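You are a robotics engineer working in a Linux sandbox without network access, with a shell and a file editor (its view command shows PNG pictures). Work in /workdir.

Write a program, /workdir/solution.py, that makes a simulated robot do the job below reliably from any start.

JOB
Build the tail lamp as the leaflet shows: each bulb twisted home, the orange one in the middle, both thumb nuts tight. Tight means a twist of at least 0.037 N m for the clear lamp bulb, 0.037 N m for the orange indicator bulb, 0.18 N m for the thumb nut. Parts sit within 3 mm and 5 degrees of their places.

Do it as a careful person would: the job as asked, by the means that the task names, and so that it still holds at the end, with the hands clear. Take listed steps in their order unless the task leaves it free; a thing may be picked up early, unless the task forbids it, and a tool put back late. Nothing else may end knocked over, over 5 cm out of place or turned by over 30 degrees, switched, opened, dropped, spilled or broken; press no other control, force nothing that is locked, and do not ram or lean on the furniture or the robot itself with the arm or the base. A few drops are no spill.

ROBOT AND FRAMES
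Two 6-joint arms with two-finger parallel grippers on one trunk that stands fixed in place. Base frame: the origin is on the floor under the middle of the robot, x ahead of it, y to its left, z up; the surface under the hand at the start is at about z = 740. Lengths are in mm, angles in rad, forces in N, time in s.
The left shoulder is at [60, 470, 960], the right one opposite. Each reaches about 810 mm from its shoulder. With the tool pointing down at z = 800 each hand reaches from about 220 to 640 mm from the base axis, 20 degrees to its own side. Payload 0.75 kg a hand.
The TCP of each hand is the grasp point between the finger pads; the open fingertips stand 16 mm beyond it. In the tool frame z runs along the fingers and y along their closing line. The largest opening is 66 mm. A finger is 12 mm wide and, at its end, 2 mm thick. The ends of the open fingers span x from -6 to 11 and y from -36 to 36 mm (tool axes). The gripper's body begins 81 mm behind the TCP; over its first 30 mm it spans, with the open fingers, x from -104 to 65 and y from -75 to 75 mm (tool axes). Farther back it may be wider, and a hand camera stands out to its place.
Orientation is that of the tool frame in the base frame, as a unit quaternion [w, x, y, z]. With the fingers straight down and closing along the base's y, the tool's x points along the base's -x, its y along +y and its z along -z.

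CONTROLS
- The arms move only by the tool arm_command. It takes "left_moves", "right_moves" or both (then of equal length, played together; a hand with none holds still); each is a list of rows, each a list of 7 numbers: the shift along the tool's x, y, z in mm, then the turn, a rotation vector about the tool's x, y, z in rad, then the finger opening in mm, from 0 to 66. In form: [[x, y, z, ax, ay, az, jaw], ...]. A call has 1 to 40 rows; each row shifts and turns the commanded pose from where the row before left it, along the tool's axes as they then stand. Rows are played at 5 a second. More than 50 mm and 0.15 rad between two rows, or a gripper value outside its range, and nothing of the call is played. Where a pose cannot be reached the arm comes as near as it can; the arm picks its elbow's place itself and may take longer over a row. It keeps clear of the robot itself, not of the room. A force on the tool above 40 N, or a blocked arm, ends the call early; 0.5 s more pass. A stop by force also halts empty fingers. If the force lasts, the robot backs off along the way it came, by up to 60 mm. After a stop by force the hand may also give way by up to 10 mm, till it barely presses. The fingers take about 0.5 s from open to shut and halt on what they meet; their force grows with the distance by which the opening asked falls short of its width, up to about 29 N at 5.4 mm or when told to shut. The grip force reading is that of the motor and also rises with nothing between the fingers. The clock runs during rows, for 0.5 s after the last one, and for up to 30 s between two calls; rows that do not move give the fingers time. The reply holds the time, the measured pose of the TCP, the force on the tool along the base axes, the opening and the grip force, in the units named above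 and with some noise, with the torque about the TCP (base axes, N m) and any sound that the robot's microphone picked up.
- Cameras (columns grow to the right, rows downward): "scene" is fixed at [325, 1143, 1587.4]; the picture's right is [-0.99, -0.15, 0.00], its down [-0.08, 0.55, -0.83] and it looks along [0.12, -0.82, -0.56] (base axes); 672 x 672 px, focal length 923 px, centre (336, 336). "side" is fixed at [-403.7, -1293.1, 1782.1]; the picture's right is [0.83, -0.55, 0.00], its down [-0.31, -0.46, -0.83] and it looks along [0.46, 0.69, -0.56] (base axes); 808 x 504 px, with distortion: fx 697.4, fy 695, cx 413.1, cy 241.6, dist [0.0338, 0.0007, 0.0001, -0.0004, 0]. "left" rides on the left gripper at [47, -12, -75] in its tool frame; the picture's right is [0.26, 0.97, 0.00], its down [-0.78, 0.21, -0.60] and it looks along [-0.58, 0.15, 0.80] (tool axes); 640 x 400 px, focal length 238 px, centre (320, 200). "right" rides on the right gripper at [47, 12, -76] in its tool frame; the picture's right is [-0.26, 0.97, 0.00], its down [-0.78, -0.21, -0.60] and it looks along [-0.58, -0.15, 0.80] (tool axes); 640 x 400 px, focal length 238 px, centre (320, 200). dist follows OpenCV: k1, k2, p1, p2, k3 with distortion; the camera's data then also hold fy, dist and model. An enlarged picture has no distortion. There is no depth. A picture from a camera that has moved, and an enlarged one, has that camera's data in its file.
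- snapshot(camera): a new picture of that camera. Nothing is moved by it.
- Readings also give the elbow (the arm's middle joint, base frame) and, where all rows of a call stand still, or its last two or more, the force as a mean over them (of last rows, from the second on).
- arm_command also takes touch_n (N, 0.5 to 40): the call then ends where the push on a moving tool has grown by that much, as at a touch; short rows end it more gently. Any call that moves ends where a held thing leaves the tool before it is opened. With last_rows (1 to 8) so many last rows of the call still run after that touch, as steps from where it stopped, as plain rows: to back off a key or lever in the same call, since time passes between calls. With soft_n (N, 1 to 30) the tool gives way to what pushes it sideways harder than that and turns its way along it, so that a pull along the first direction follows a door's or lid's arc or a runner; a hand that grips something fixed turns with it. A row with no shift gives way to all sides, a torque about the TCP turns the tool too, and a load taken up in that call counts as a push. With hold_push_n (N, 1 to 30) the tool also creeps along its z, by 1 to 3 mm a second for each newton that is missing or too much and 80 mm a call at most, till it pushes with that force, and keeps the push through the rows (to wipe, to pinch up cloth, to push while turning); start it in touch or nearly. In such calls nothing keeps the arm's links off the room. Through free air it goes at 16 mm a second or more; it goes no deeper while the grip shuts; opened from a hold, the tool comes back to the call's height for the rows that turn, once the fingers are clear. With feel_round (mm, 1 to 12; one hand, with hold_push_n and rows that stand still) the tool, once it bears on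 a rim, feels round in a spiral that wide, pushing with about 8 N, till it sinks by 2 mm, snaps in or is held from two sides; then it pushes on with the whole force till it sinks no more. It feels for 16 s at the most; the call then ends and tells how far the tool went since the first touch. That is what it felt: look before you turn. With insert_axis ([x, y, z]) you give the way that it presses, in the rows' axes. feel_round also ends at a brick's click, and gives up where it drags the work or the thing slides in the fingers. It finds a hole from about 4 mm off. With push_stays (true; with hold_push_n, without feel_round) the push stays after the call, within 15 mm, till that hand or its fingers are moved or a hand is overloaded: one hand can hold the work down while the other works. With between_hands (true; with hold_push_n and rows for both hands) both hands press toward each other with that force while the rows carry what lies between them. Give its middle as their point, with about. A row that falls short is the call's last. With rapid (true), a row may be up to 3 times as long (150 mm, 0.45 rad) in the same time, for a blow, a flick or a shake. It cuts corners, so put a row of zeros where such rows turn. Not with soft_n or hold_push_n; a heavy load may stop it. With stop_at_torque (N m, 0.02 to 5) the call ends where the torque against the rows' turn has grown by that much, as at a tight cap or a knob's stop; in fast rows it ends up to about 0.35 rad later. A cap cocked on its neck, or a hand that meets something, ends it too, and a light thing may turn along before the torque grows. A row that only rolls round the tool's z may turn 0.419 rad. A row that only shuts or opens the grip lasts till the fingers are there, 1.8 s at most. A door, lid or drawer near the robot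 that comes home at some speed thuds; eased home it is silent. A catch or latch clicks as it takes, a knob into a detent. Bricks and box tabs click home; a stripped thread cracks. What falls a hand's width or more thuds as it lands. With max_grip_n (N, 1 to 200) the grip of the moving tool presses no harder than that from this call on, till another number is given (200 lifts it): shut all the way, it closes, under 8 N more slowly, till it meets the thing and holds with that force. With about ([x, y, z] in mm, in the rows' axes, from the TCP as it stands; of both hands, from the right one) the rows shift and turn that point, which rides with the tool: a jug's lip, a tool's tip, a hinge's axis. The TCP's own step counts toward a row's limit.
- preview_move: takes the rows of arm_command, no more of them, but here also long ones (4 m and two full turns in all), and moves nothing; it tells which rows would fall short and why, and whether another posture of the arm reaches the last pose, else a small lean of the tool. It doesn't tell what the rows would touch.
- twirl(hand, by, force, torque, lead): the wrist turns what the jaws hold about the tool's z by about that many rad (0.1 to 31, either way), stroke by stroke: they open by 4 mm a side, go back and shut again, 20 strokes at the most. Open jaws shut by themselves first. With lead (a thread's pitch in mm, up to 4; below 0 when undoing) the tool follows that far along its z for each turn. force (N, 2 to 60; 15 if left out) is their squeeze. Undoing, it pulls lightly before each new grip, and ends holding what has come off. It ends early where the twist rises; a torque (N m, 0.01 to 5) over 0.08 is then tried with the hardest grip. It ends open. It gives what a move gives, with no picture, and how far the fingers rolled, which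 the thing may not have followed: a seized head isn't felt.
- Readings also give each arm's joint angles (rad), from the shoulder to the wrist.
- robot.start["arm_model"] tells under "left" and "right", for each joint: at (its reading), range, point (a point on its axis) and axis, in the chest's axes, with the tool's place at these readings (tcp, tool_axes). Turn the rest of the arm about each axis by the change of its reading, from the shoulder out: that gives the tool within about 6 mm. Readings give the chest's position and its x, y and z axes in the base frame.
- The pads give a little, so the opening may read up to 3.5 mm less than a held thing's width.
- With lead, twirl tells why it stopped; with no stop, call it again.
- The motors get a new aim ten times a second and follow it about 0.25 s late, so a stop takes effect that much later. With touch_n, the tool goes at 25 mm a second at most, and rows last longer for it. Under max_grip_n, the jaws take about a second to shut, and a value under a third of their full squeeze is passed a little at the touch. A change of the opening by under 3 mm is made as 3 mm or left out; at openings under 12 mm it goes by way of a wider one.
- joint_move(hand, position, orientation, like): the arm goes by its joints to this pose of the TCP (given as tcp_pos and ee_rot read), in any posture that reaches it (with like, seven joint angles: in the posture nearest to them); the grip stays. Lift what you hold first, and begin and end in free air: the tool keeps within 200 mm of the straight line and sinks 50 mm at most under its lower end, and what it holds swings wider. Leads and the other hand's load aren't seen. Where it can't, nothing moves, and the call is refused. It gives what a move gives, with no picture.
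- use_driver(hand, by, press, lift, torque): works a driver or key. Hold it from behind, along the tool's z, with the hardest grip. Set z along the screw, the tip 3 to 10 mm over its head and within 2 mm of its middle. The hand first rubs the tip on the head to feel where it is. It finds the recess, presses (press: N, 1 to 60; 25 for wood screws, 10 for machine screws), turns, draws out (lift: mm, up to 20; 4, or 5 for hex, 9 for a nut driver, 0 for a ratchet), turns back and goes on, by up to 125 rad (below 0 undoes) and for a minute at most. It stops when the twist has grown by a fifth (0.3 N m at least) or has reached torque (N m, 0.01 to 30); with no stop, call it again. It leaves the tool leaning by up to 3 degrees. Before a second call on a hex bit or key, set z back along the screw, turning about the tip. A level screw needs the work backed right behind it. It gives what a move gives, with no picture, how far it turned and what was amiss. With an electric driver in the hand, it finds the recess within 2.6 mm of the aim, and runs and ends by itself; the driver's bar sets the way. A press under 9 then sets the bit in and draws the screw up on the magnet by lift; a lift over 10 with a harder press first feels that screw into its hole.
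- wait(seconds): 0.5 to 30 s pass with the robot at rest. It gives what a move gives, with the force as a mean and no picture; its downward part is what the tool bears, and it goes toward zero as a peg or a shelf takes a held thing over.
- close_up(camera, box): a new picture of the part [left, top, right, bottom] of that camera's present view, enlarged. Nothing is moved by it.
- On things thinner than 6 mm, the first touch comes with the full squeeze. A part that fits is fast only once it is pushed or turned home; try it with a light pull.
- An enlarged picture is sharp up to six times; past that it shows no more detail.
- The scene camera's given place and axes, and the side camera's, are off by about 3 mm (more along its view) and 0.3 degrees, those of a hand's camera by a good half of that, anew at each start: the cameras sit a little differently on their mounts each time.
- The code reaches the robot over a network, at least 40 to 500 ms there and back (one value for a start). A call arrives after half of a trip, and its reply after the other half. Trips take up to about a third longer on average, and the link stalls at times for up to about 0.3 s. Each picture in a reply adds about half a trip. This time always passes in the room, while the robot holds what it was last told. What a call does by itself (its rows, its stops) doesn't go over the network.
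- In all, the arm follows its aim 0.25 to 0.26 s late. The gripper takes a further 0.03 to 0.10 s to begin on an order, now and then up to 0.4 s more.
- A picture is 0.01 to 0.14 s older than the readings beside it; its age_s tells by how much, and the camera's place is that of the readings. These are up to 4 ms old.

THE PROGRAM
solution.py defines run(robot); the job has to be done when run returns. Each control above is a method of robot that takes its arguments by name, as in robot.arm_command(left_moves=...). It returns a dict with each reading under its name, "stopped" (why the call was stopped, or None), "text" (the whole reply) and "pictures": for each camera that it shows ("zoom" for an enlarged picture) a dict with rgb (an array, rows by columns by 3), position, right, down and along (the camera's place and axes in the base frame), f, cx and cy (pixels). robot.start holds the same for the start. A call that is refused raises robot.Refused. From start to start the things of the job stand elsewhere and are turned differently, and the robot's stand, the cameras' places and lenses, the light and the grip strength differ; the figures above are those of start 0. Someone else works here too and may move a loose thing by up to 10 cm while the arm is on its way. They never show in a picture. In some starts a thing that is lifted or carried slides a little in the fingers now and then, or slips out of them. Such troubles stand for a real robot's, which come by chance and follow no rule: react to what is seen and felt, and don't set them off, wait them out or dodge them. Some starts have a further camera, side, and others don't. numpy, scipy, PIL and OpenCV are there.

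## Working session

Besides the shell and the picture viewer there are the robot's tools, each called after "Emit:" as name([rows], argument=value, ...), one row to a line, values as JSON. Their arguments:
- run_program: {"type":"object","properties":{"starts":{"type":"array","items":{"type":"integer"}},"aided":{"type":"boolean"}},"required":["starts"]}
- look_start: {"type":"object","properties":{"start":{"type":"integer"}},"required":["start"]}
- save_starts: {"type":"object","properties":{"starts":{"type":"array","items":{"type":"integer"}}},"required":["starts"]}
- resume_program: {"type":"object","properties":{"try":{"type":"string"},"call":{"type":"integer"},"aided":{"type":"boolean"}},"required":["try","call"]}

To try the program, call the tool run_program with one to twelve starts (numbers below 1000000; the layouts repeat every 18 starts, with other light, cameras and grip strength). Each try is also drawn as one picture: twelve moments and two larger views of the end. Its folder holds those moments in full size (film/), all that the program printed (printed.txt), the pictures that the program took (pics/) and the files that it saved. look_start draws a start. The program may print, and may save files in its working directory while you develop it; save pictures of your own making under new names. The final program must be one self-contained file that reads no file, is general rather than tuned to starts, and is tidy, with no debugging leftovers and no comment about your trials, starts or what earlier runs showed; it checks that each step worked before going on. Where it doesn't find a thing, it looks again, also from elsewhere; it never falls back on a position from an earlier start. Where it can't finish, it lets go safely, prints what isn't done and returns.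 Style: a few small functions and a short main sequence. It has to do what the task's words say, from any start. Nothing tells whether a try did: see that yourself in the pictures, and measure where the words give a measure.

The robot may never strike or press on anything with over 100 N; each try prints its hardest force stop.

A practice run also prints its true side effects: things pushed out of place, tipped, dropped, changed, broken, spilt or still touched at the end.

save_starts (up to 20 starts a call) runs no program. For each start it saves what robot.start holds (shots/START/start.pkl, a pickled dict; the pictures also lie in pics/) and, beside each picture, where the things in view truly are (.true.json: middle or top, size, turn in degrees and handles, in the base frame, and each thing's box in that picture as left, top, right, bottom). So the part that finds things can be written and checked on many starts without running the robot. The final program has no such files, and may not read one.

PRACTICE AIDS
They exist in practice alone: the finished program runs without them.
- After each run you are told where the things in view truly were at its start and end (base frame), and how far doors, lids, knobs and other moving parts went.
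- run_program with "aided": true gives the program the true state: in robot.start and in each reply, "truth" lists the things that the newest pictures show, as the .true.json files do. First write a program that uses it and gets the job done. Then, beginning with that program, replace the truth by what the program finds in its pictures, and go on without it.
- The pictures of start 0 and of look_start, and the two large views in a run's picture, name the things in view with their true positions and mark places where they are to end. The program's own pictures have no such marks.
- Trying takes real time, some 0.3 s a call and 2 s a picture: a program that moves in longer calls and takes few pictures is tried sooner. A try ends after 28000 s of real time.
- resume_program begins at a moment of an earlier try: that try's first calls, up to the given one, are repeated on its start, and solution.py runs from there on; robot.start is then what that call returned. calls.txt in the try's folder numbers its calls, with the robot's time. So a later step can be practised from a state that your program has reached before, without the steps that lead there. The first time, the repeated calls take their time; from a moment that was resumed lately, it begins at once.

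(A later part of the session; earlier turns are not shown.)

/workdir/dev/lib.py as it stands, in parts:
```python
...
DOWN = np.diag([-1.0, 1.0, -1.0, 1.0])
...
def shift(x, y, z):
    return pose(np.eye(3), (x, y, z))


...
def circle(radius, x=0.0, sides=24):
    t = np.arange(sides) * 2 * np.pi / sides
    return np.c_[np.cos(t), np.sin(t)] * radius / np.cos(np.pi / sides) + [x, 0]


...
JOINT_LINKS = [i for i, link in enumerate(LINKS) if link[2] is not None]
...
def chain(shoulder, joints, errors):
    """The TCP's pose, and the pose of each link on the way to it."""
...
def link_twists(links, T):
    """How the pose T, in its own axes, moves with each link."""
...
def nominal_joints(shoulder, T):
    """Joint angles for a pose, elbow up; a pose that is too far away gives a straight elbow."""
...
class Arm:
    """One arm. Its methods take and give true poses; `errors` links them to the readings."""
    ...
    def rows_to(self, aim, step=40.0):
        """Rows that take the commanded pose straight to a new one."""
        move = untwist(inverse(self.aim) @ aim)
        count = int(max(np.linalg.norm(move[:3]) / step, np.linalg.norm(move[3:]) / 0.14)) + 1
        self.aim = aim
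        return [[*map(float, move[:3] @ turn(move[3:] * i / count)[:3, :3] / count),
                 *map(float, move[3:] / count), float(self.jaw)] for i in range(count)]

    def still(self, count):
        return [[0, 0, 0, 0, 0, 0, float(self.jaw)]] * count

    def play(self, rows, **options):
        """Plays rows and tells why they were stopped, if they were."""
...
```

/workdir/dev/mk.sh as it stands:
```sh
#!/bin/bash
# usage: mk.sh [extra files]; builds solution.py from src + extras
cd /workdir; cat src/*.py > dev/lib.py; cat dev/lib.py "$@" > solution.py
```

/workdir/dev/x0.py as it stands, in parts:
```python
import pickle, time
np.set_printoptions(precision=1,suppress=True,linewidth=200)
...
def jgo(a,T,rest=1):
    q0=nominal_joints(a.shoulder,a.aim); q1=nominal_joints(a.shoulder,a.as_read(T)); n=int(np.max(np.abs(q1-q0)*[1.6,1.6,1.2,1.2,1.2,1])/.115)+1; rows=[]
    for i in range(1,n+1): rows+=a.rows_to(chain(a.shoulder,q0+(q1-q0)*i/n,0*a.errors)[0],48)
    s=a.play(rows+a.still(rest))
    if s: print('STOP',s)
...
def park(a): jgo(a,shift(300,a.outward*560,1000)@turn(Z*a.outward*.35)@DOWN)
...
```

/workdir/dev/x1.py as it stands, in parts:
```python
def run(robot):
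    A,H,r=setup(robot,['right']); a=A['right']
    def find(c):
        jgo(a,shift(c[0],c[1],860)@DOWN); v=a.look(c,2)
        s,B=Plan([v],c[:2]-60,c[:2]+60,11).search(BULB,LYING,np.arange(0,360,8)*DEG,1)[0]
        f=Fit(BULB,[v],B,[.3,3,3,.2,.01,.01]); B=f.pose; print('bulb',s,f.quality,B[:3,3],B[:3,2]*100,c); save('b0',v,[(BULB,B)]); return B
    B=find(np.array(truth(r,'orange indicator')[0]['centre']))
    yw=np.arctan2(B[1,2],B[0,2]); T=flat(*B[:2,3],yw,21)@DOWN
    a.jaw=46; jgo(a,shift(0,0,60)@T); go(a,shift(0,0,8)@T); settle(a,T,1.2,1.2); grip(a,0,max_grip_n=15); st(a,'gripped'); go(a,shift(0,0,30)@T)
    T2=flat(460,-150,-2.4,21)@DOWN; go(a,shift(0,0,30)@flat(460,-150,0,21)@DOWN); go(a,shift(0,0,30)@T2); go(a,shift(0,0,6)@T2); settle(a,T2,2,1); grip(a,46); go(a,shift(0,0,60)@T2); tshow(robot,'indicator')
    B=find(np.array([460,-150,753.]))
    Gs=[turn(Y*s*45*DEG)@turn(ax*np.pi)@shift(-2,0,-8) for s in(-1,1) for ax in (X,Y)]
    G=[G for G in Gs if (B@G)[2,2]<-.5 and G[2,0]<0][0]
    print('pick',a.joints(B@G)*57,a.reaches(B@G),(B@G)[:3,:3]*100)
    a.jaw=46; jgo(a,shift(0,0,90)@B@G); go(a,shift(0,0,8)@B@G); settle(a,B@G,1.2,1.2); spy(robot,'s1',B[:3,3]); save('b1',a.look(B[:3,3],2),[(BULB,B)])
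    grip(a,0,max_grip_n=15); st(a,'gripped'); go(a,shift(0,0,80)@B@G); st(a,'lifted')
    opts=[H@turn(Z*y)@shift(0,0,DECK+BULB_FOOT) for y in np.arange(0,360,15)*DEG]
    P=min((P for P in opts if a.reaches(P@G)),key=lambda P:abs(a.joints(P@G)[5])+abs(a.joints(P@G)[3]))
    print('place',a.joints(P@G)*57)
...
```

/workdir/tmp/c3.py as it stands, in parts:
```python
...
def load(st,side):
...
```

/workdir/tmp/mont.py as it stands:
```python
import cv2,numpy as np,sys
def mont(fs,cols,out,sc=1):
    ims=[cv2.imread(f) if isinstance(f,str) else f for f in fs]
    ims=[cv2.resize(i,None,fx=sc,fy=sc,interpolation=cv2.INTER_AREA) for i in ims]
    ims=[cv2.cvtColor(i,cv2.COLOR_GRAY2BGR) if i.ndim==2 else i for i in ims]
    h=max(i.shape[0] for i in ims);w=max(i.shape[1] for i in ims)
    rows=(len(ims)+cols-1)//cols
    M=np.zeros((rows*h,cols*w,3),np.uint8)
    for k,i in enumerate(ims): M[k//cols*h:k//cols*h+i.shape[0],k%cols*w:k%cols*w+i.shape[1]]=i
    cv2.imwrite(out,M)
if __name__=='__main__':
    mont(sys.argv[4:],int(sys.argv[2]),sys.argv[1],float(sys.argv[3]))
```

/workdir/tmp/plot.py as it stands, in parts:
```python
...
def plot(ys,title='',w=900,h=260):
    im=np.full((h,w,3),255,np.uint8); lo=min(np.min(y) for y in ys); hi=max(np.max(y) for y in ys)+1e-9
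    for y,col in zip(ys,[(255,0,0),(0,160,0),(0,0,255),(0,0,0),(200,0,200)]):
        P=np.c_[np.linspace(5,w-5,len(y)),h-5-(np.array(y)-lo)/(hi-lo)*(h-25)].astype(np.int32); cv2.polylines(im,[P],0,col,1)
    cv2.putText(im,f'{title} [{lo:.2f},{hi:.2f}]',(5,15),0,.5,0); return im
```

View /workdir/tmp/m.png

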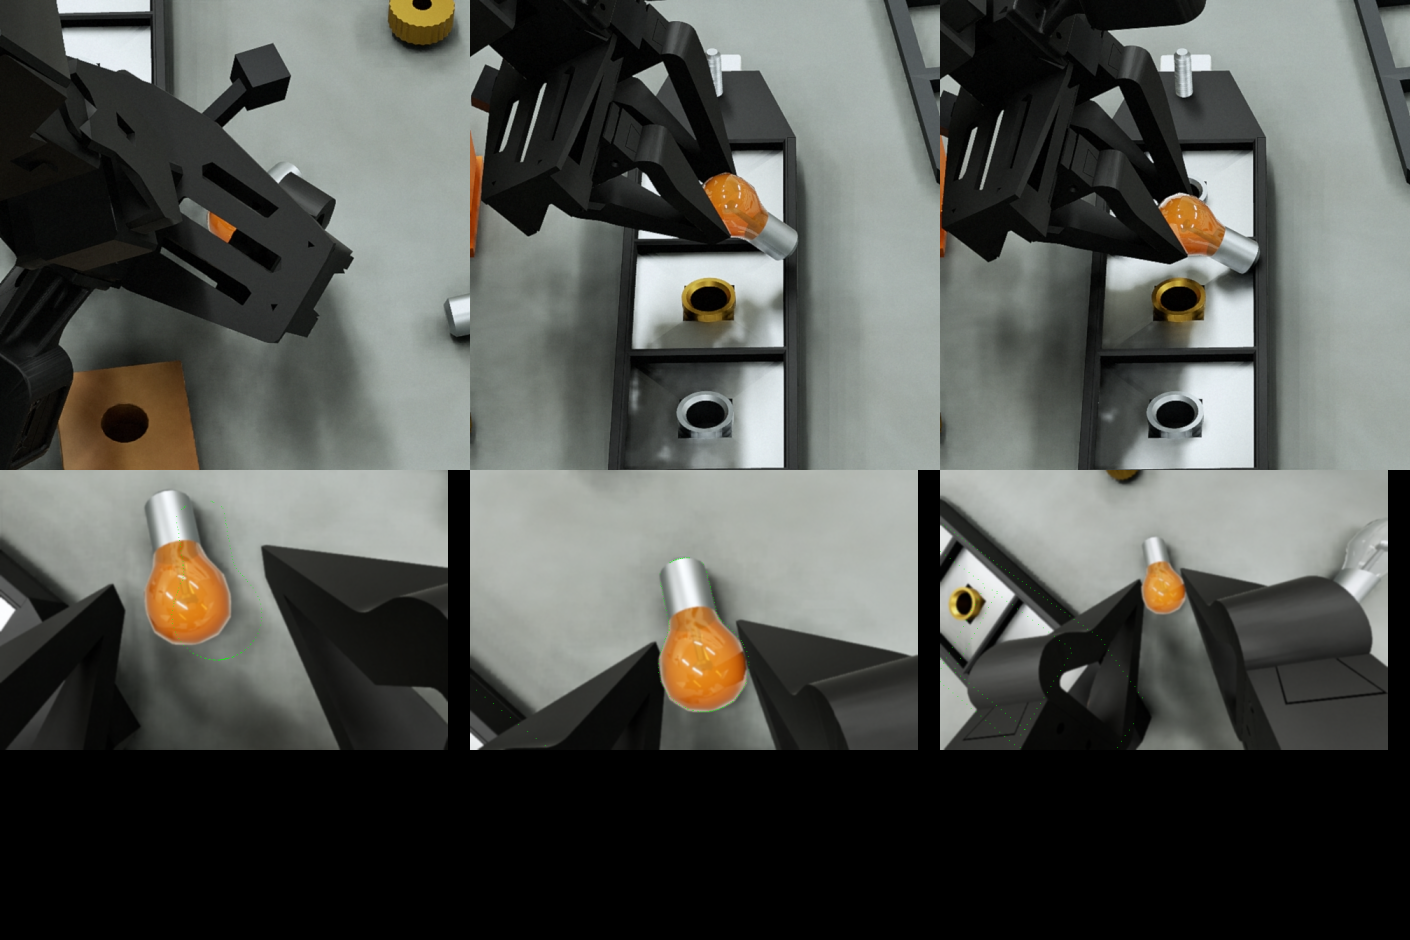

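```bash
cd /workdir; sed -i 's/flat(460,-150,-2.4,21)/flat(440,-150,-1.0,21)/; s/flat(460,-150,0,21)/flat(440,-150,0,21)/; s/\[460,-150,753.\]/[440,-150,753.]/' dev/x1.py
python3 - <<'E'
s=open('/workdir/dev/x0.py').read()
s=s.replace("import pickle, time","import pickle, time, builtins\nLOG=open('log.txt','a')\ndef print(*a,**k): builtins.print(*a,**k,file=LOG,flush=True)")
open('/workdir/dev/x0.py','w').write(s)
E
dev/mk.sh dev/x0.py dev/x1.py
```

```text
(no output)
```

Emit:
run_program(starts=[10], aided=true)

```text
start 10: the program ran to its end; ended at 201 s after 118 calls; force stops 0; side effects: none; picture: runs/013_start10/film.png
truly, at the start (base frame, mm): lamp housing middle [408.0, 12.0, 763.0], turned -96.0 degrees; red lens middle [354.0, 449.0, 762.0], turned -112.0 degrees; orange lens middle [271.0, 101.0, 762.0], turned 84.0 degrees; clear lens middle [399.0, 303.0, 762.0], turned 180.0 degrees; lamp bezel middle [549.0, 190.0, 744.0], turned 91.0 degrees; clear lamp bulb middle [552.0, -198.0, 751.0], turned -138.0 degrees; orange indicator bulb middle [494.0, -142.0, 751.0], turned -125.0 degrees; clear lamp bulb middle [308.0, -406.0, 751.0], turned 108.0 degrees; thumb nut middle [282.0, -41.0, 748.0], turned 138.0 degrees; thumb nut middle [551.0, -39.0, 748.0], turned -149.0 degrees; bulb block middle [400.0, -290.0, 748.0], turned -90.0 degrees
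truly, at the end (base frame, mm): lamp housing middle [406.0, 5.0, 763.0], turned -108.0 degrees; red lens middle [354.0, 449.0, 762.0], turned -112.0 degrees; orange lens middle [271.0, 101.0, 762.0], turned 84.0 degrees; clear lens middle [399.0, 303.0, 762.0], turned 180.0 degrees; lamp bezel middle [549.0, 190.0, 744.0], turned 91.0 degrees; clear lamp bulb middle [552.0, -198.0, 751.0], turned -138.0 degrees; orange indicator bulb middle [403.0, -3.0, 770.0], turned 30.0 degrees; clear lamp bulb middle [308.0, -406.0, 751.0], turned 108.0 degrees; thumb nut middle [282.0, -41.0, 748.0], turned 138.0 degrees; thumb nut middle [551.0, -39.0, 748.0], turned -149.0 degrees; bulb block middle [400.0, -290.0, 748.0], turned -90.0 degrees; leaflet middle [775.0, 1.0, 873.0], turned -71.0 degrees
```

```bash
cd /workdir; cd $(ls -d runs/* | tail -1); cat log.txt | cut -c1-200;  python3 ../../tmp/mont.py /workdir/tmp/m.png 3 0.6 s2.png s3.png s5.png b2.png b3.png b4.png
```

```text
cal right [ 1.5 11.4  4.   0.6  2.9  1.4  2.   2.7  4.2 16.6  5.   1.1] [-0.  -0.3 -0.1  0.9  2.6  0.9] [ 47.2  12.2 -76.4]
bulb 0.8788115978240967 0.8615896 [ 492.7 -131.4  752.9] [-4.8 98.4 17.2] [ 494. -142.  751.]
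   settle 2 [-0.4  0.2 -0.2]
gripped [ 492.9 -131.7  760.7] F [0.5, 0.7, 4.4] M [-0.02, 0.12, -0.09] w 24.7 12.4 | 
   settle 2 [-1.5  0.3 -0. ]
   truth [('orange indi', [439.0, -144.0, 751.0], 78.0, 80)]
bulb 0.8314147591590881 0.84135056 [ 444.3 -152.9  753. ] [ 59.1 -78.8  17.3] [ 440. -150.  753.]
pick [25.9 59.7 69.3 38.1 60.8 55.7] True [[-50.   79.8 -33.6]
 [ 64.9  60.2  46.6]
 [ 57.4   1.5 -81.9]]
   settle 2 [0.  0.7 0.9]
gripped [ 447.7 -159.2  756.1] F [2.8, 0.9, 2.7] M [-0.08, 0.15, 0.03] w 25.1 13.2 | 
lifted [ 445.6 -159.2  829. ] F [3.7, 1.4, -5.6] M [0.03, -0.13, 0.03] w 25.1 12.3 | 
place [ 68.6  69.8  43.5 -48.1  70.6 105.6]
inhand 0.7909091 [-0.8 -0.2 -1.6  6.2 -1.7  0. ]
H 0.8400257 [-0.  -0.8  0.4  0.  -0.  -0. ]
   settle 13 [-0.1  0.5 -1.4]
  rel [1.  0.9 5.8] down [404.7   6.8 809.9] F [-3.9, -10.6, -0.8] M [0.13, -0.04, -0.05] w 25.1 12.3 | 
  rel [1.1 1.5 5.5] down [404.7   7.4 809.7] F [-3.0, -9.2, 2.1] M [-0.11, 0.07, -0.05] w 25.1 13.1 | 
  rel [1.3 2.4 6. ] down [405.    8.3 810.1] F [-7.6, -17.8, 2.9] M [-0.09, 0.07, -0.04] w 25.1 12.6 | 
  rel [1.2 3.  4.4] down [404.9   8.9 808.5] F [-5.1, -11.8, 4.0] M [-0.11, 0.11, 0.01] w 25.1 12.1 | 
  rel [1.2 2.5 0.2] down [404.8   8.4 804.3] F [-6.0, -18.0, 3.2] M [-0.13, 0.17, -0.01] w 25.1 11.5 | 
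  rel [ 1.7  3.  -1.5] down [405.4   8.9 802.6] F [-5.8, -16.0, 4.7] M [-0.08, 0.14, 0.01] w 25.1 12.3 | 
  rel [ 1.8  3.2 -1.5] down [405.5   9.1 802.6] F [-8.2, -19.1, 8.4] M [-0.04, 0.24, 0.12] w 25.1 12.5 | 
  rel [ 3.8  3.8 -1.7] down [407.4   9.6 802.5] F [0.0, 5.2, 6.7] M [-0.39, 0.18, -0.09] w 25.1 15.6 | 
   truth [('orange indi', [410.0, 8.0, 784.0], 150.0, 4), ('lamp housin', [408.0, 12.0, 763.0], -97.0, 0)]
   truth [('orange indi', [404.0, -1.0, 776.0], 129.0, 16), ('lamp housin', [408.0, 12.0, 763.0], -97.0, 0)]
standing 0.52045006 [ 0.1 -0.1 31.4  0.   0.  -0. ]
   settle 1 [-0.1 -0.1 -0.1]
grip [403.3   2.6 779. ] F [-6.5, -8.5, 1.3] M [0.11, 0.05, -0.06] w 22.4 9.6 | 
   truth [('orange indi', [406.0, 1.0, 771.0], 133.0, 0), ('lamp housin', [407.0, 10.0, 763.0], -97.0, 0)]
roll [403.7   3.1 778.8] F [1.9, 3.6, 1.4] M [-0.19, 0.06, 0.14] w 22.4 10.0 | 
   truth [('orange indi', [406.0, 1.0, 771.0], 120.0, 0), ('lamp housin', [407.0, 10.0, 763.0], -97.0, 0)]
roll [403.6   3.  778.7] F [-4.3, -4.3, -0.1] M [0.18, -0.04, 0.15] w 22.4 10.0 | 
   truth [('orange indi', [406.0, 1.0, 770.0], 106.0, 0), ('lamp housin', [407.0, 9.0, 763.0], -97.0, 0)]
roll [403.8   2.7 778.4] F [0.5, -0.1, 0.2] M [0.04, 0.14, 0.14] w 22.4 9.9 | 
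   truth [('orange indi', [406.0, 1.0, 770.0], 91.0, 0), ('lamp housin', [407.0, 9.0, 763.0], -97.0, 0)]
roll [403.7   2.4 778.3] F [-1.2, -1.4, 0.4] M [0.12, 0.01, 0.1] w 22.4 9.7 | 
   truth [('orange indi', [406.0, 0.0, 770.0], 77.0, 0), ('lamp housin', [407.0, 9.0, 763.0], -97.0, 0)]
roll [404.    2.6 778. ] F [7.3, 9.9, 0.9] M [-0.2, 0.05, 0.17] w 22.4 9.3 | 
   truth [('orange indi', [406.0, 0.0, 770.0], 63.0, 0), ('lamp housin', [407.0, 8.0, 763.0], -97.0, 0)]
roll [403.4   2.  778.3] F [-13.1, -16.6, -0.5] M [0.18, -0.15, 0.2] w 22.4 9.8 | 
   truth [('orange indi', [405.0, -1.0, 770.0], 49.0, 0), ('lamp housin', [406.0, 8.0, 763.0], -98.0, 0)]
roll [404.4   2.5 777.8] F [-0.8, -1.8, -0.2] M [0.1, 0.06, 0.4] w 22.4 10.2 | 
   truth [('orange indi', [405.0, -1.0, 770.0], 40.0, 0), ('lamp housin', [406.0, 8.0, 763.0], -98.0, 0)]
roll [404.1   1.8 777.7] F [-8.3, -12.3, 0.5] M [0.17, -0.07, 0.22] w 22.4 10.3 | 
   truth [('orange indi', [405.0, 0.0, 770.0], 31.0, 0), ('lamp housin', [407.0, 8.0, 763.0], -107.0, 0)]
roll [403.9   1.5 777.7] F [-12.6, -17.3, 0.1] M [0.09, -0.19, 0.2] w 22.4 9.9 | 
   truth [('orange indi', [404.0, -1.0, 770.0], 30.0, 0), ('lamp housin', [407.0, 7.0, 763.0], -108.0, 0)]
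roll [403.9   1.5 777.6] F [-2.0, -2.4, 0.5] M [-0.15, -0.14, 0.21] w 22.4 9.9 | 
   truth [('orange indi', [404.0, -1.0, 770.0], 30.0, 0), ('lamp housin', [407.0, 7.0, 763.0], -108.0, 0)]
twirl [403.8   0.8 777.9] F [10.4, 14.7, 2.1] M [-0.28, 0.01, 0.0] w 22.4 12.6 | fingers rolled: 0.035 strokes: 3 stopped: the arm has no room for the strokes
   truth [('orange indi', [403.0, -3.0, 770.0], 30.0, 0), ('lamp housin', [406.0, 5.0, 763.0], -108.0, 0)]
```

View /workdir/tmp/m.png

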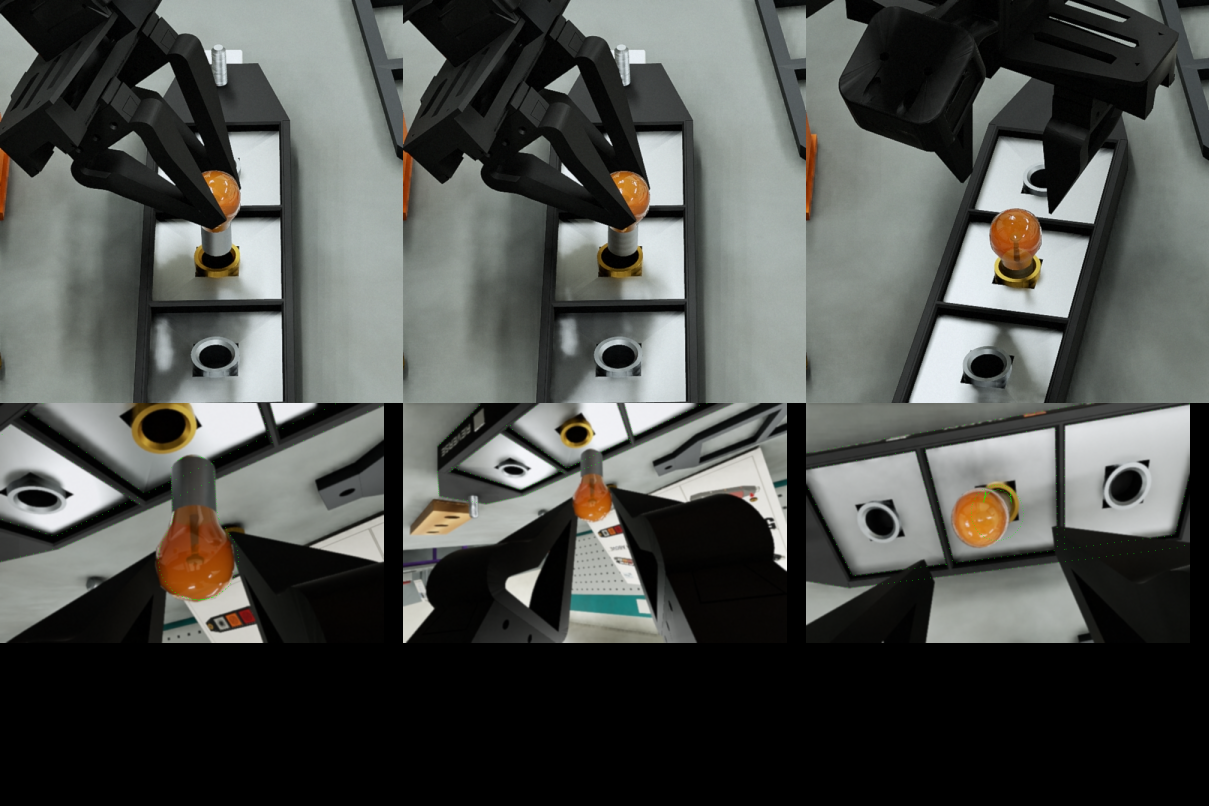

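```bash
cd /workdir
cat dev/e5.py dev/e6.py | head -120; python3 -c "
import pickle;s=pickle.load(open('shots/0/start.pkl','rb'));print(s['arm_model']['left'])"
```

```text
def run(robot):
    arms={k:Arm(robot,k) for k in('left','right')}; K={k:Kin(robot.start,k) for k in arms}
    out=[]; rng=np.random.default_rng(0); Z=[0,0,0,0,0,0,66]
    def both(Ts,rest=0,step=40):
        mv={k+'_moves':arms[k].rows(T,step) for k,T in Ts.items()}; n=max(map(len,mv.values()))+rest
        r=robot.arm_command(**{k:v+[Z]*(n-len(v)) for k,v in mv.items()})
        for a in arms.values(): a.take(r)
    for k,a in arms.items(): a.jm(pose(DOWN,[400,-250*K[k].sign,900]))
    for t in range(5):
      P=np.array([rng.uniform(300,520),rng.uniform(130,250),820])
      for mode in range(4):
        G={k:pose(DOWN,P*[1,-K[k].sign,1]) for k in arms}
        both({k:pose(DOWN,G[k][:3,3]+[-60,-60*K[k].sign,50]) for k in arms}); both({k:pose(DOWN,G[k][:3,3]+[0,0,50]) for k in arms}); both(G,1,25)
        for i in range(20):
            Ts={}
            for k,a in arms.items():
                e=G[k][:3,3]-a.read[:3,3]; w=rotvec(G[k][:3,:3]@a.read[:3,:3].T); out.append((mode,i,*e,*w))
                dz=np.array([0,0,-1.5*(i>=12)]); G[k][:3,3]+=dz
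                g=[1,.6,.6,.8][mode]; Ts[k]=pose(rot(g*w)@a.cmd[:3,:3],a.cmd[:3,3]+g*e+dz)
                if mode==2: Ts[k]=pose(rot(.6*w*(i<3))@a.cmd[:3,:3],a.cmd[:3,3]+e*[.7,.7,.7 if i<3 else .2]+dz)
                if mode==3 and i>=4: Ts[k]=pose(rot(np.cross([0,0,-1],e)*.7/200)@a.cmd[:3,:3],a.cmd[:3,3]+e*[.7,.7,0]+dz)
            both(Ts)
    pickle.dump(out,open('fr.pkl','wb'))
def run(robot):
    k='right'; a=Arm(robot,k); K=Kin(robot.start,k); out=[]; Z=[0,0,0,0,0,0,66]
    Arm(robot,'left').jm(pose(DOWN,[330,600,1080]))
    T=pose(DOWN,[420,-130,850]); a.jm(T); q=K.ik(T); D=inv(K.fk(q))@T; robot.wait(seconds=15)
    for j in (0,1,2,4):
        for s in [1]*30+[-1]*30:
            q[j]+=s*.0007
            r=a.play(a.rows(K.fk(q)@D)+[Z]*2)
            out.append((q.copy(),a.read.copy(),np.array(r[k+'_joint angles'])[J6],r[k+'_mean force'],r[k+'_moment'],r[k+'_elbow']))
    pickle.dump((robot.start['arm_model'],out),open('fr.pkl','wb'))
{'at': [0.90042, 0.26826, 0.0, 1.27374, 0.00035, 1.62211, 0.8957], 'range': [[-3.05433, 3.05433], [-1.81514, 1.22173], [0.0, 0.0], [0.03491, 3.10669], [-3.05433, 3.05433], [-1.8326, 2.19911], [-3.05433, 3.05433]], 'point': [[60.0, 470.0, -48.0], [60.0, 470.0, 0.0], [60.0, 470.0, 0.0], [145.1, 362.7, 273.5], [269.3, 206.1, 279.2], [331.4, 127.7, 282.1], [329.9, 129.5, 177.4]], 'axis': [[0.0, 0.0, -1.0], [0.7836, 0.6213, 0.0], [0.0, 0.0, 0.0], [0.7836, 0.6213, 0.0], [-0.621, 0.7833, -0.0288], [0.7836, 0.6213, -0.0004], [0.0143, -0.0174, 0.9997]], 'slides': [False, False, False, False, False, False, False], 'tcp': [328.6, 131.2, 82.4], 'tool_axes': [[-0.9999, 0.0038, 0.0136], [0.004, 0.9998, 0.0173], [-0.0135, 0.0174, -0.9998]]}
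```

```bash
cd /workdir; cat > dev/x2.py <<'E'
def run(robot):
    A={k:Arm(robot,k) for k in('left','right')}
    park(A['left']); a=A['right']; rng=np.random.default_rng(1); out=[]
    def rec(tag): out.append((tag,a.reply['time_s'],nominal_joints(a.shoulder,a.aim),nominal_joints(a.shoulder,a.reading),a.reply['right_force'],a.reply['right_moment'],a.reply.get('right_mean force'),a.reply['right_joint angles']))
    for P in ([420,-50,850],[400,-250,830]):
        jgo(a,shift(*P)@DOWN); q0=nominal_joints(a.shoulder,a.aim); q=q0.copy(); rec('start')
        for i in range(12): a.play(a.still(1)); rec('zero')
        for i in range(25): a.play([[0,0,0.001*(-1)**i,0,0,0,66]]); rec('tiny')
        for i in range(25): a.play([[0,0,0.3*(-1)**i,0,0,0,66]]); rec('small')
        for i in range(150):
            q=q0+.85*(q-q0)+rng.normal(size=6)*[.005,.01,.01,.015,.015,.015]
            a.play(a.rows_to(chain(a.shoulder,q,0*a.errors)[0])); rec('rand')
            if i%5==4:
                for _ in range(2): a.play(a.still(1)); rec('zero')
    pickle.dump((a.shoulder,out),open('fr.pkl','wb'))
E
dev/mk.sh dev/x0.py dev/x2.py; cat tmp/plot.py
```

```text
import numpy as np,cv2
def plot(ys,title='',w=900,h=260):
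    im=np.full((h,w,3),255,np.uint8); lo=min(np.min(y) for y in ys); hi=max(np.max(y) for y in ys)+1e-9
    for y,col in zip(ys,[(255,0,0),(0,160,0),(0,0,255),(0,0,0),(200,0,200)]):
        P=np.c_[np.linspace(5,w-5,len(y)),h-5-(np.array(y)-lo)/(hi-lo)*(h-25)].astype(np.int32); cv2.polylines(im,[P],0,col,1)
    cv2.putText(im,f'{title} [{lo:.2f},{hi:.2f}]',(5,15),0,.5,0); return im
```

Emit:
run_program(starts=[10], aided=true)

```text
start 10: the program ran to its end; ended at 479 s after 547 calls; force stops 0; side effects: none; picture: runs/014_start10/film.png
truly, at the start (base frame, mm): lamp housing middle [408.0, 12.0, 763.0], turned -96.0 degrees; red lens middle [354.0, 449.0, 762.0], turned -112.0 degrees; orange lens middle [271.0, 101.0, 762.0], turned 84.0 degrees; clear lens middle [399.0, 303.0, 762.0], turned 180.0 degrees; lamp bezel middle [549.0, 190.0, 744.0], turned 91.0 degrees; clear lamp bulb middle [552.0, -198.0, 751.0], turned -138.0 degrees; orange indicator bulb middle [494.0, -142.0, 751.0], turned -125.0 degrees; clear lamp bulb middle [308.0, -406.0, 751.0], turned 108.0 degrees; thumb nut middle [282.0, -41.0, 748.0], turned 138.0 degrees; thumb nut middle [551.0, -39.0, 748.0], turned -149.0 degrees; bulb block middle [400.0, -290.0, 748.0], turned -90.0 degrees
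truly, at the end (base frame, mm): lamp housing middle [408.0, 12.0, 763.0], turned -96.0 degrees; red lens middle [354.0, 449.0, 762.0], turned -112.0 degrees; orange lens middle [271.0, 101.0, 762.0], turned 84.0 degrees; clear lens middle [399.0, 303.0, 762.0], turned 180.0 degrees; lamp bezel middle [549.0, 190.0, 744.0], turned 91.0 degrees; clear lamp bulb middle [552.0, -198.0, 751.0], turned -138.0 degrees; orange indicator bulb middle [494.0, -142.0, 751.0], turned -125.0 degrees; clear lamp bulb middle [308.0, -406.0, 751.0], turned 108.0 degrees; thumb nut middle [282.0, -41.0, 748.0], turned 138.0 degrees; thumb nut middle [551.0, -39.0, 748.0], turned -149.0 degrees; bulb block middle [400.0, -290.0, 748.0], turned -90.0 degrees; leaflet middle [775.0, 1.0, 873.0], turned -71.0 degrees
```

```bash
cd /workdir; cat > tmp/fr3.py <<'E'
import sys,pickle; sys.path[:0]=['dev','tmp']
from lib import *; from plot import plot
np.set_printoptions(precision=3,suppress=True,linewidth=200)
sh,out=pickle.load(open(sys.argv[1],'rb'))
tag=np.array([o[0] for o in out]); t=np.array([o[1] for o in out]); c=np.array([o[2] for o in out]); q=np.array([o[3] for o in out])
tau=[]
for o in out:
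    T,L=chain(sh,o[3],np.zeros(27)); J=link_twists(L,T)[:,JOINT_LINKS]
    tau.append(J.T@np.r_[T[:3,:3].T@o[4],T[:3,:3].T@o[5]*1000]/1000)
tau=np.array(tau); ims=[]
for j in range(6):
    lag=(c-q)[:,j]*1000; n=len(lag)//2
    k=np.polyfit(tau[:n,j],lag[:n],1); res=lag-np.polyval(k,tau[:,j]); print(j,k,res[:n].std(),np.diff(res[:n]).std(),tau[:,j].min(),tau[:,j].max())
    N=170; ims.append(plot([(c[:N,j]-c[0,j])*1000,(q[:N,j]-c[0,j])*1000,res[:N]],f'q{j+1} cmd blue, q green, resid red',1500,200))
cv2.imwrite('tmp/m.png',np.vstack(ims))
E
python3 tmp/fr3.py runs/014_start10/fr.pkl
```

```text
0 [-5.298  0.3  ] 3.181796039809231 2.9099665353472997 -0.8033000000000002 0.9567800000000012
1 [-2.019 -3.661] 9.735755054981894 6.913073227916313 -2.2745646716804786 3.1694591310938436
2 [-1.416  4.142] 4.817268884698764 4.77568112479151 -4.798492685916132 4.590454765050133
3 [-6.077 -0.953] 2.668155638387576 3.0415176687200893 -0.4606383078908476 0.4493329256642614
4 [-0.416 -3.661] 4.289726650448422 4.212792826848812 -4.011168991424121 3.4905189137058796
5 [-37.32  -0.55] 3.485758724023485 3.2150481094269097 -0.23094243601085618 0.21845887143106923
```

View /workdir/tmp/m.png

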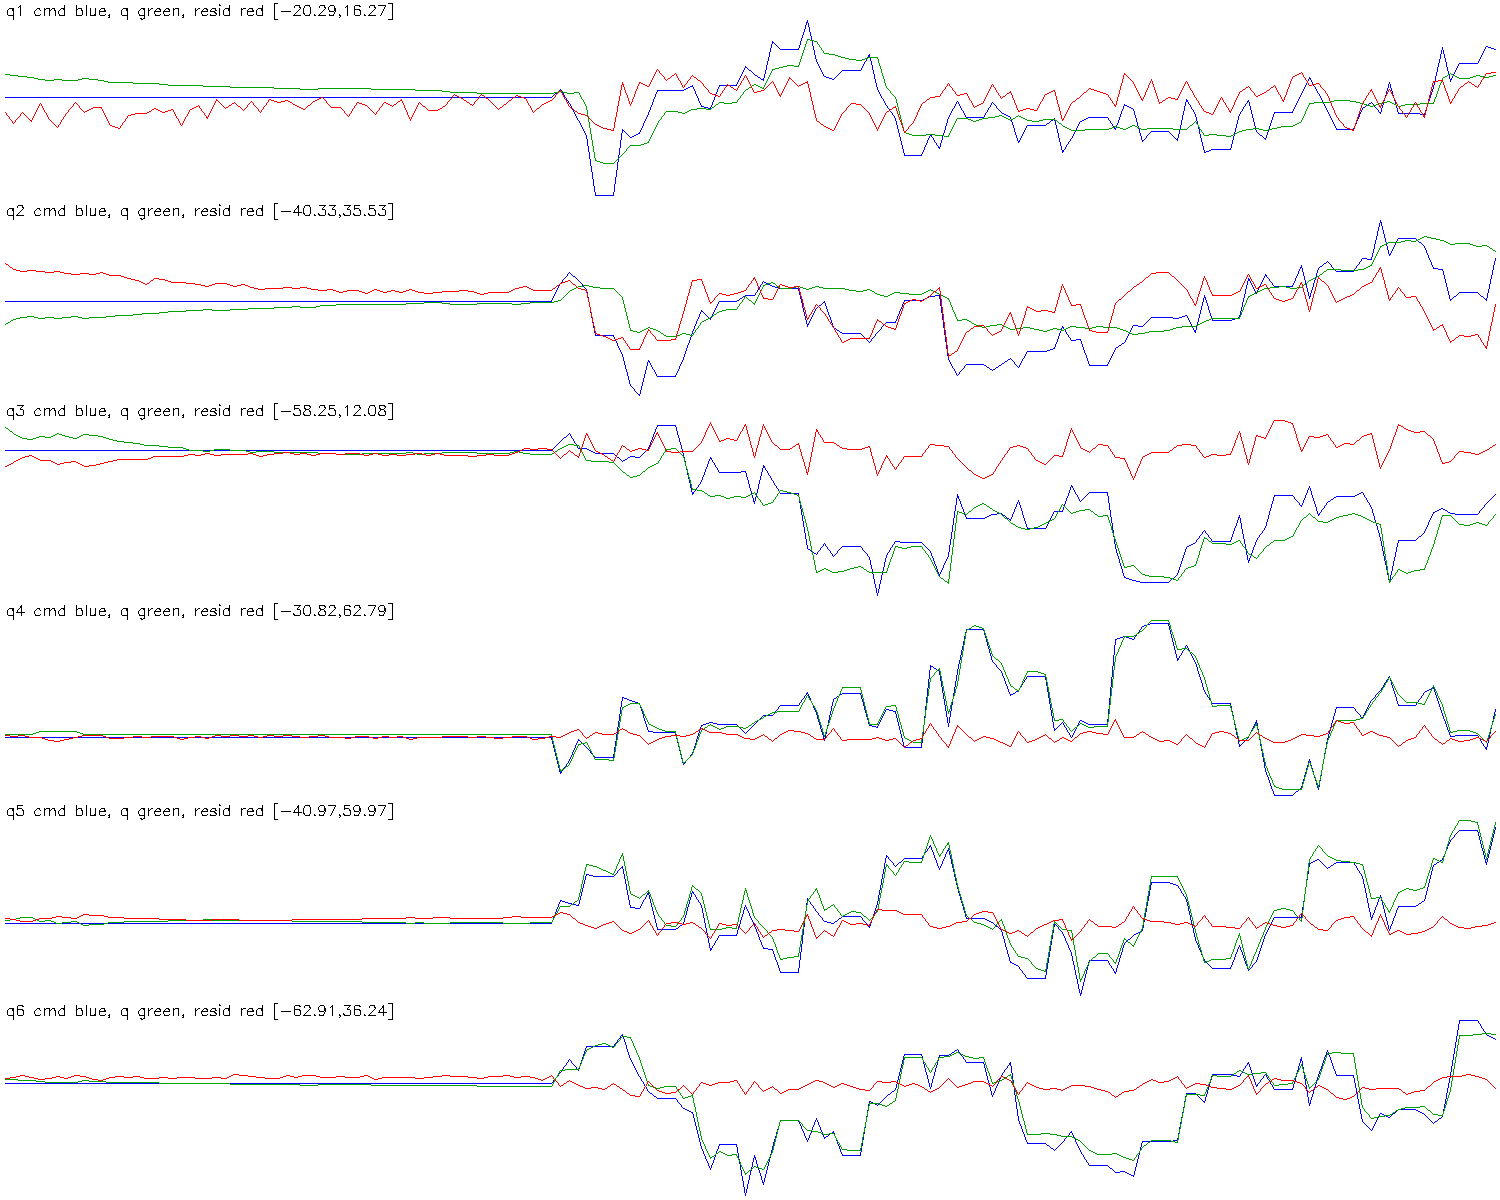

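```bash
cd /workdir; cat > tmp/fr4.py <<'E'
import sys,pickle; sys.path[:0]=['dev','tmp']
from lib import *
np.set_printoptions(precision=2,suppress=True,linewidth=200)
sh,out=pickle.load(open(sys.argv[1],'rb'))
tag=np.array([o[0] for o in out]); t=np.array([o[1] for o in out]); c=np.array([o[2] for o in out])*1e3; q=np.array([o[3] for o in out])*1e3
ims=[]
for j in range(6):
    im=np.full((420,500,3),255,np.uint8); S=8
    P=lambda x,y:(int(250+x*S),int(210-y*S))
    for k in range(-30,31,10): cv2.line(im,P(k,-40),P(k,40),(220,)*3); cv2.line(im,P(-40,k),P(40,k),(220,)*3)
    cv2.line(im,P(-40,-40),P(40,40),(200,)*3)
    for i in range(1,len(q)):
        if tag[i] in('rand','zero'): cv2.circle(im,P(c[i,j]-q[i-1,j],q[i,j]-q[i-1,j]),2,(0,160,0) if tag[i]=='zero' else (255,0,0) if i<len(q)/2 else (0,0,255),-1)
    cv2.putText(im,f'q{j+1}',(5,15),0,.5,0); ims.append(im)
cv2.imwrite('tmp/m.png',np.vstack([np.hstack(ims[:3]),np.hstack(ims[3:])]))
print(np.diff(t)[:30])
E
python3 tmp/fr4.py runs/014_start10/fr.pkl
```

```text
[0.8 0.9 0.8 0.9 0.8 0.9 0.8 0.9 0.9 0.8 0.8 0.9 0.8 1.1 0.8 0.9 0.9 0.8 0.8 0.9 0.8 0.9 0.8 0.8 0.9 0.9 0.9 0.8 0.9 0.8]
```

View /workdir/tmp/m.png

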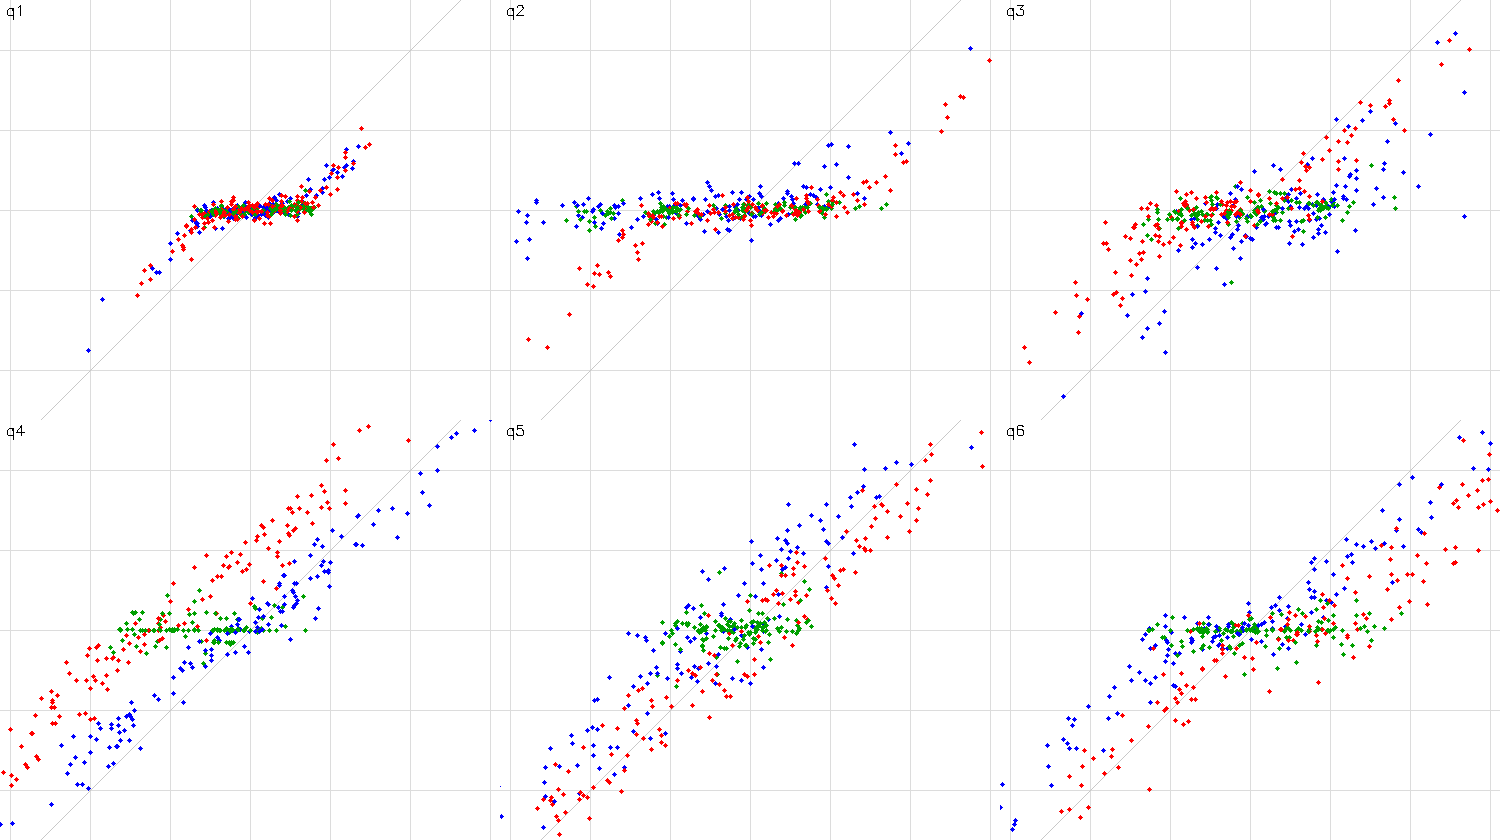

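```bash
cd /workdir; cat > tmp/fr5.py <<'E'
import sys,pickle; sys.path[:0]=['dev','tmp']
from lib import *; from plot import plot
np.set_printoptions(precision=1,suppress=True,linewidth=200)
sh,out=pickle.load(open(sys.argv[1],'rb'))
tag=np.array([o[0] for o in out]); t=np.array([o[1] for o in out]); c=np.array([o[2] for o in out])*1e3; q=np.array([o[3] for o in out])*1e3
cv2.imwrite('tmp/m.png',np.vstack([plot([(c-q)[:,j],0*t],f'q{j+1} lag',1500,150) for j in range(6)]))
for i in range(60,85): print(tag[i],c[i]-c[i-1],q[i]-q[i-1],out[i][4],out[i][5])
E
python3 tmp/fr5.py runs/014_start10/fr.pkl; sed -n 70,73p runs/014_start10/calls.txt
```

```text
small [0. 0. 0. 0. 0. 0.] [-0.1  0.3 -0.6  0.   0.3 -0.1] [-4.4, -6.0, 0.5] [0.04, -0.05, -0.05]
small [0. 0. 0. 0. 0. 0.] [0. 0. 0. 0. 0. 0.] [-5.1, -6.1, 0.3] [0.08, -0.04, 0.0]
small [0. 0. 0. 0. 0. 0.] [0. 0. 0. 0. 0. 0.] [-4.9, -5.2, 0.4] [0.08, -0.03, -0.07]
rand [  1.7   8.2   3.3 -19.5  13.6   6.7] [  0.5   0.7   2.6 -19.3   9.6   8.9] [1.5, 2.4, 2.4] [0.04, 0.05, 0.03]
rand [-2.9  4.6  3.2  7.3 -1.6  7.2] [-0.6  4.1  1.4  3.4 -0.2  0.7] [-1.3, -1.5, 2.7] [-0.03, -0.08, 0.12]
rand [-3.5 -3.5 -5.8 10.8 -1.2 -6.5] [ 0.3  2.3 -0.3 10.7  4.2 -0.1] [-5.7, -5.1, 1.7] [-0.08, 0.01, 0.02]
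rand [-3.2 -4.  -0.  -3.9 17.8 14. ] [-3.   0.1 -6.1  1.3 20.1 10.7] [-11.2, -12.0, 0.4] [0.12, -0.02, 0.16]
rand [-12.4 -19.7  -1.8  -5.5  -1.1   0. ] [-11.2  -0.7  -0.3  -9.1  -1.1   2.8] [1.0, 2.0, -3.5] [0.14, -0.03, 0.07]
zero [0. 0. 0. 0. 0. 0.] [-0.8 -0.2  0.  -0.2 -2.6  1.3] [5.1, 5.8, -3.2] [-0.08, 0.02, 0.06]
zero [0. 0. 0. 0. 0. 0.] [ 0.  -0.2 -0.3 -0.3 -2.3 -1.9] [9.4, 10.5, -2.6] [-0.13, -0.03, 0.03]
rand [13.6 -9.  -3.6 32.3  5.6  6.7] [ 1.8 -4.  -3.6 28.1 12.4  5.9] [0.1, -1.1, -5.5] [0.03, -0.13, 0.13]
rand [ -1.6 -13.    2.4  -1.6 -23.4 -14.5] [  2.  -14.3  -2.4   2.4 -23.3  -0.6] [10.9, 11.5, -2.2] [-0.04, 0.09, -0.14]
rand [ 0.9 -4.  -0.6 -1.5 -0.9 -9.7] [  0.   -0.7   0.7  -0.2  -2.7 -12. ] [7.0, 8.8, -4.5] [-0.08, -0.04, -0.07]
rand [  4.1  15.    3.7 -15.    9.7  -8.1] [  0.6   1.9   3.1 -10.9   4.4 -15.1] [7.8, 7.6, -0.8] [0.04, -0.01, -0.11]
rand [  4.9  -6.9   9.   -0.8 -21.5  -4.1] [  4.   -1.    1.5  -2.4 -13.2  -1.5] [8.4, 9.5, -1.7] [0.0, 0.11, -0.04]
zero [0. 0. 0. 0. 0. 0.] [ 2.4 -2.6  5.6 -1.8 -7.1  0.8] [10.8, 12.3, -0.1] [-0.02, 0.12, -0.01]
zero [0. 0. 0. 0. 0. 0.] [ 0.1 -0.3  0.6 -0.  -0.3  0.1] [10.3, 12.6, -0.3] [-0.02, 0.11, -0.04]
rand [  0.    7.6 -11.3 -17.    3.5  -5.8] [ -0.5   1.3  -3.1 -17.1   5.8  -6.7] [-3.2, -4.6, -1.7] [0.12, -0.03, -0.12]
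rand [  0.9  11.3 -16.2   6.   18.3  -2.4] [  0.7  -0.8 -13.2   4.7  17.9   1.5] [-9.5, -10.8, -1.4] [0.01, -0.11, -0.08]
rand [ -4.4   9.5   5.2  14.7  -8.  -19.8] [  0.4   5.7  -0.5  13.2  -4.7 -24.3] [-8.4, -7.7, 1.5] [-0.1, 0.03, -0.15]
rand [ -0.3  -3.9   9.6   2.  -26.1 -12.5] [ -0.3   2.1  -2.6   3.2 -20.8 -11.1] [-1.5, -0.9, 3.4] [-0.13, 0.02, -0.14]
rand [ 4.7  8.  -6.  -1.2  9.  14.3] [ 1.4  2.8  0.4 -2.8 -0.2  4. ] [1.4, -0.2, 3.6] [0.03, 0.07, 0.1]
zero [0. 0. 0. 0. 0. 0.] [-0.   0.9 -1.   1.6  1.5 -2.4] [1.2, 0.7, 3.5] [-0.04, 0.07, 0.15]
zero [0. 0. 0. 0. 0. 0.] [ 0.1 -0.1  0.9 -0.  -0.8  0.1] [1.1, 0.1, 3.0] [-0.01, 0.13, 0.13]
rand [  4.    2.5   0.4  -4.9  16.8 -28.6] [  2.6   5.8  -0.6  -1.3  23.2 -11.1] [-7.8, -8.8, 0.9] [0.13, -0.02, -0.14]
70 64.2 s arm_command
71 65.1 s arm_command
72 66.0 s arm_command
73 66.8 s arm_command
```

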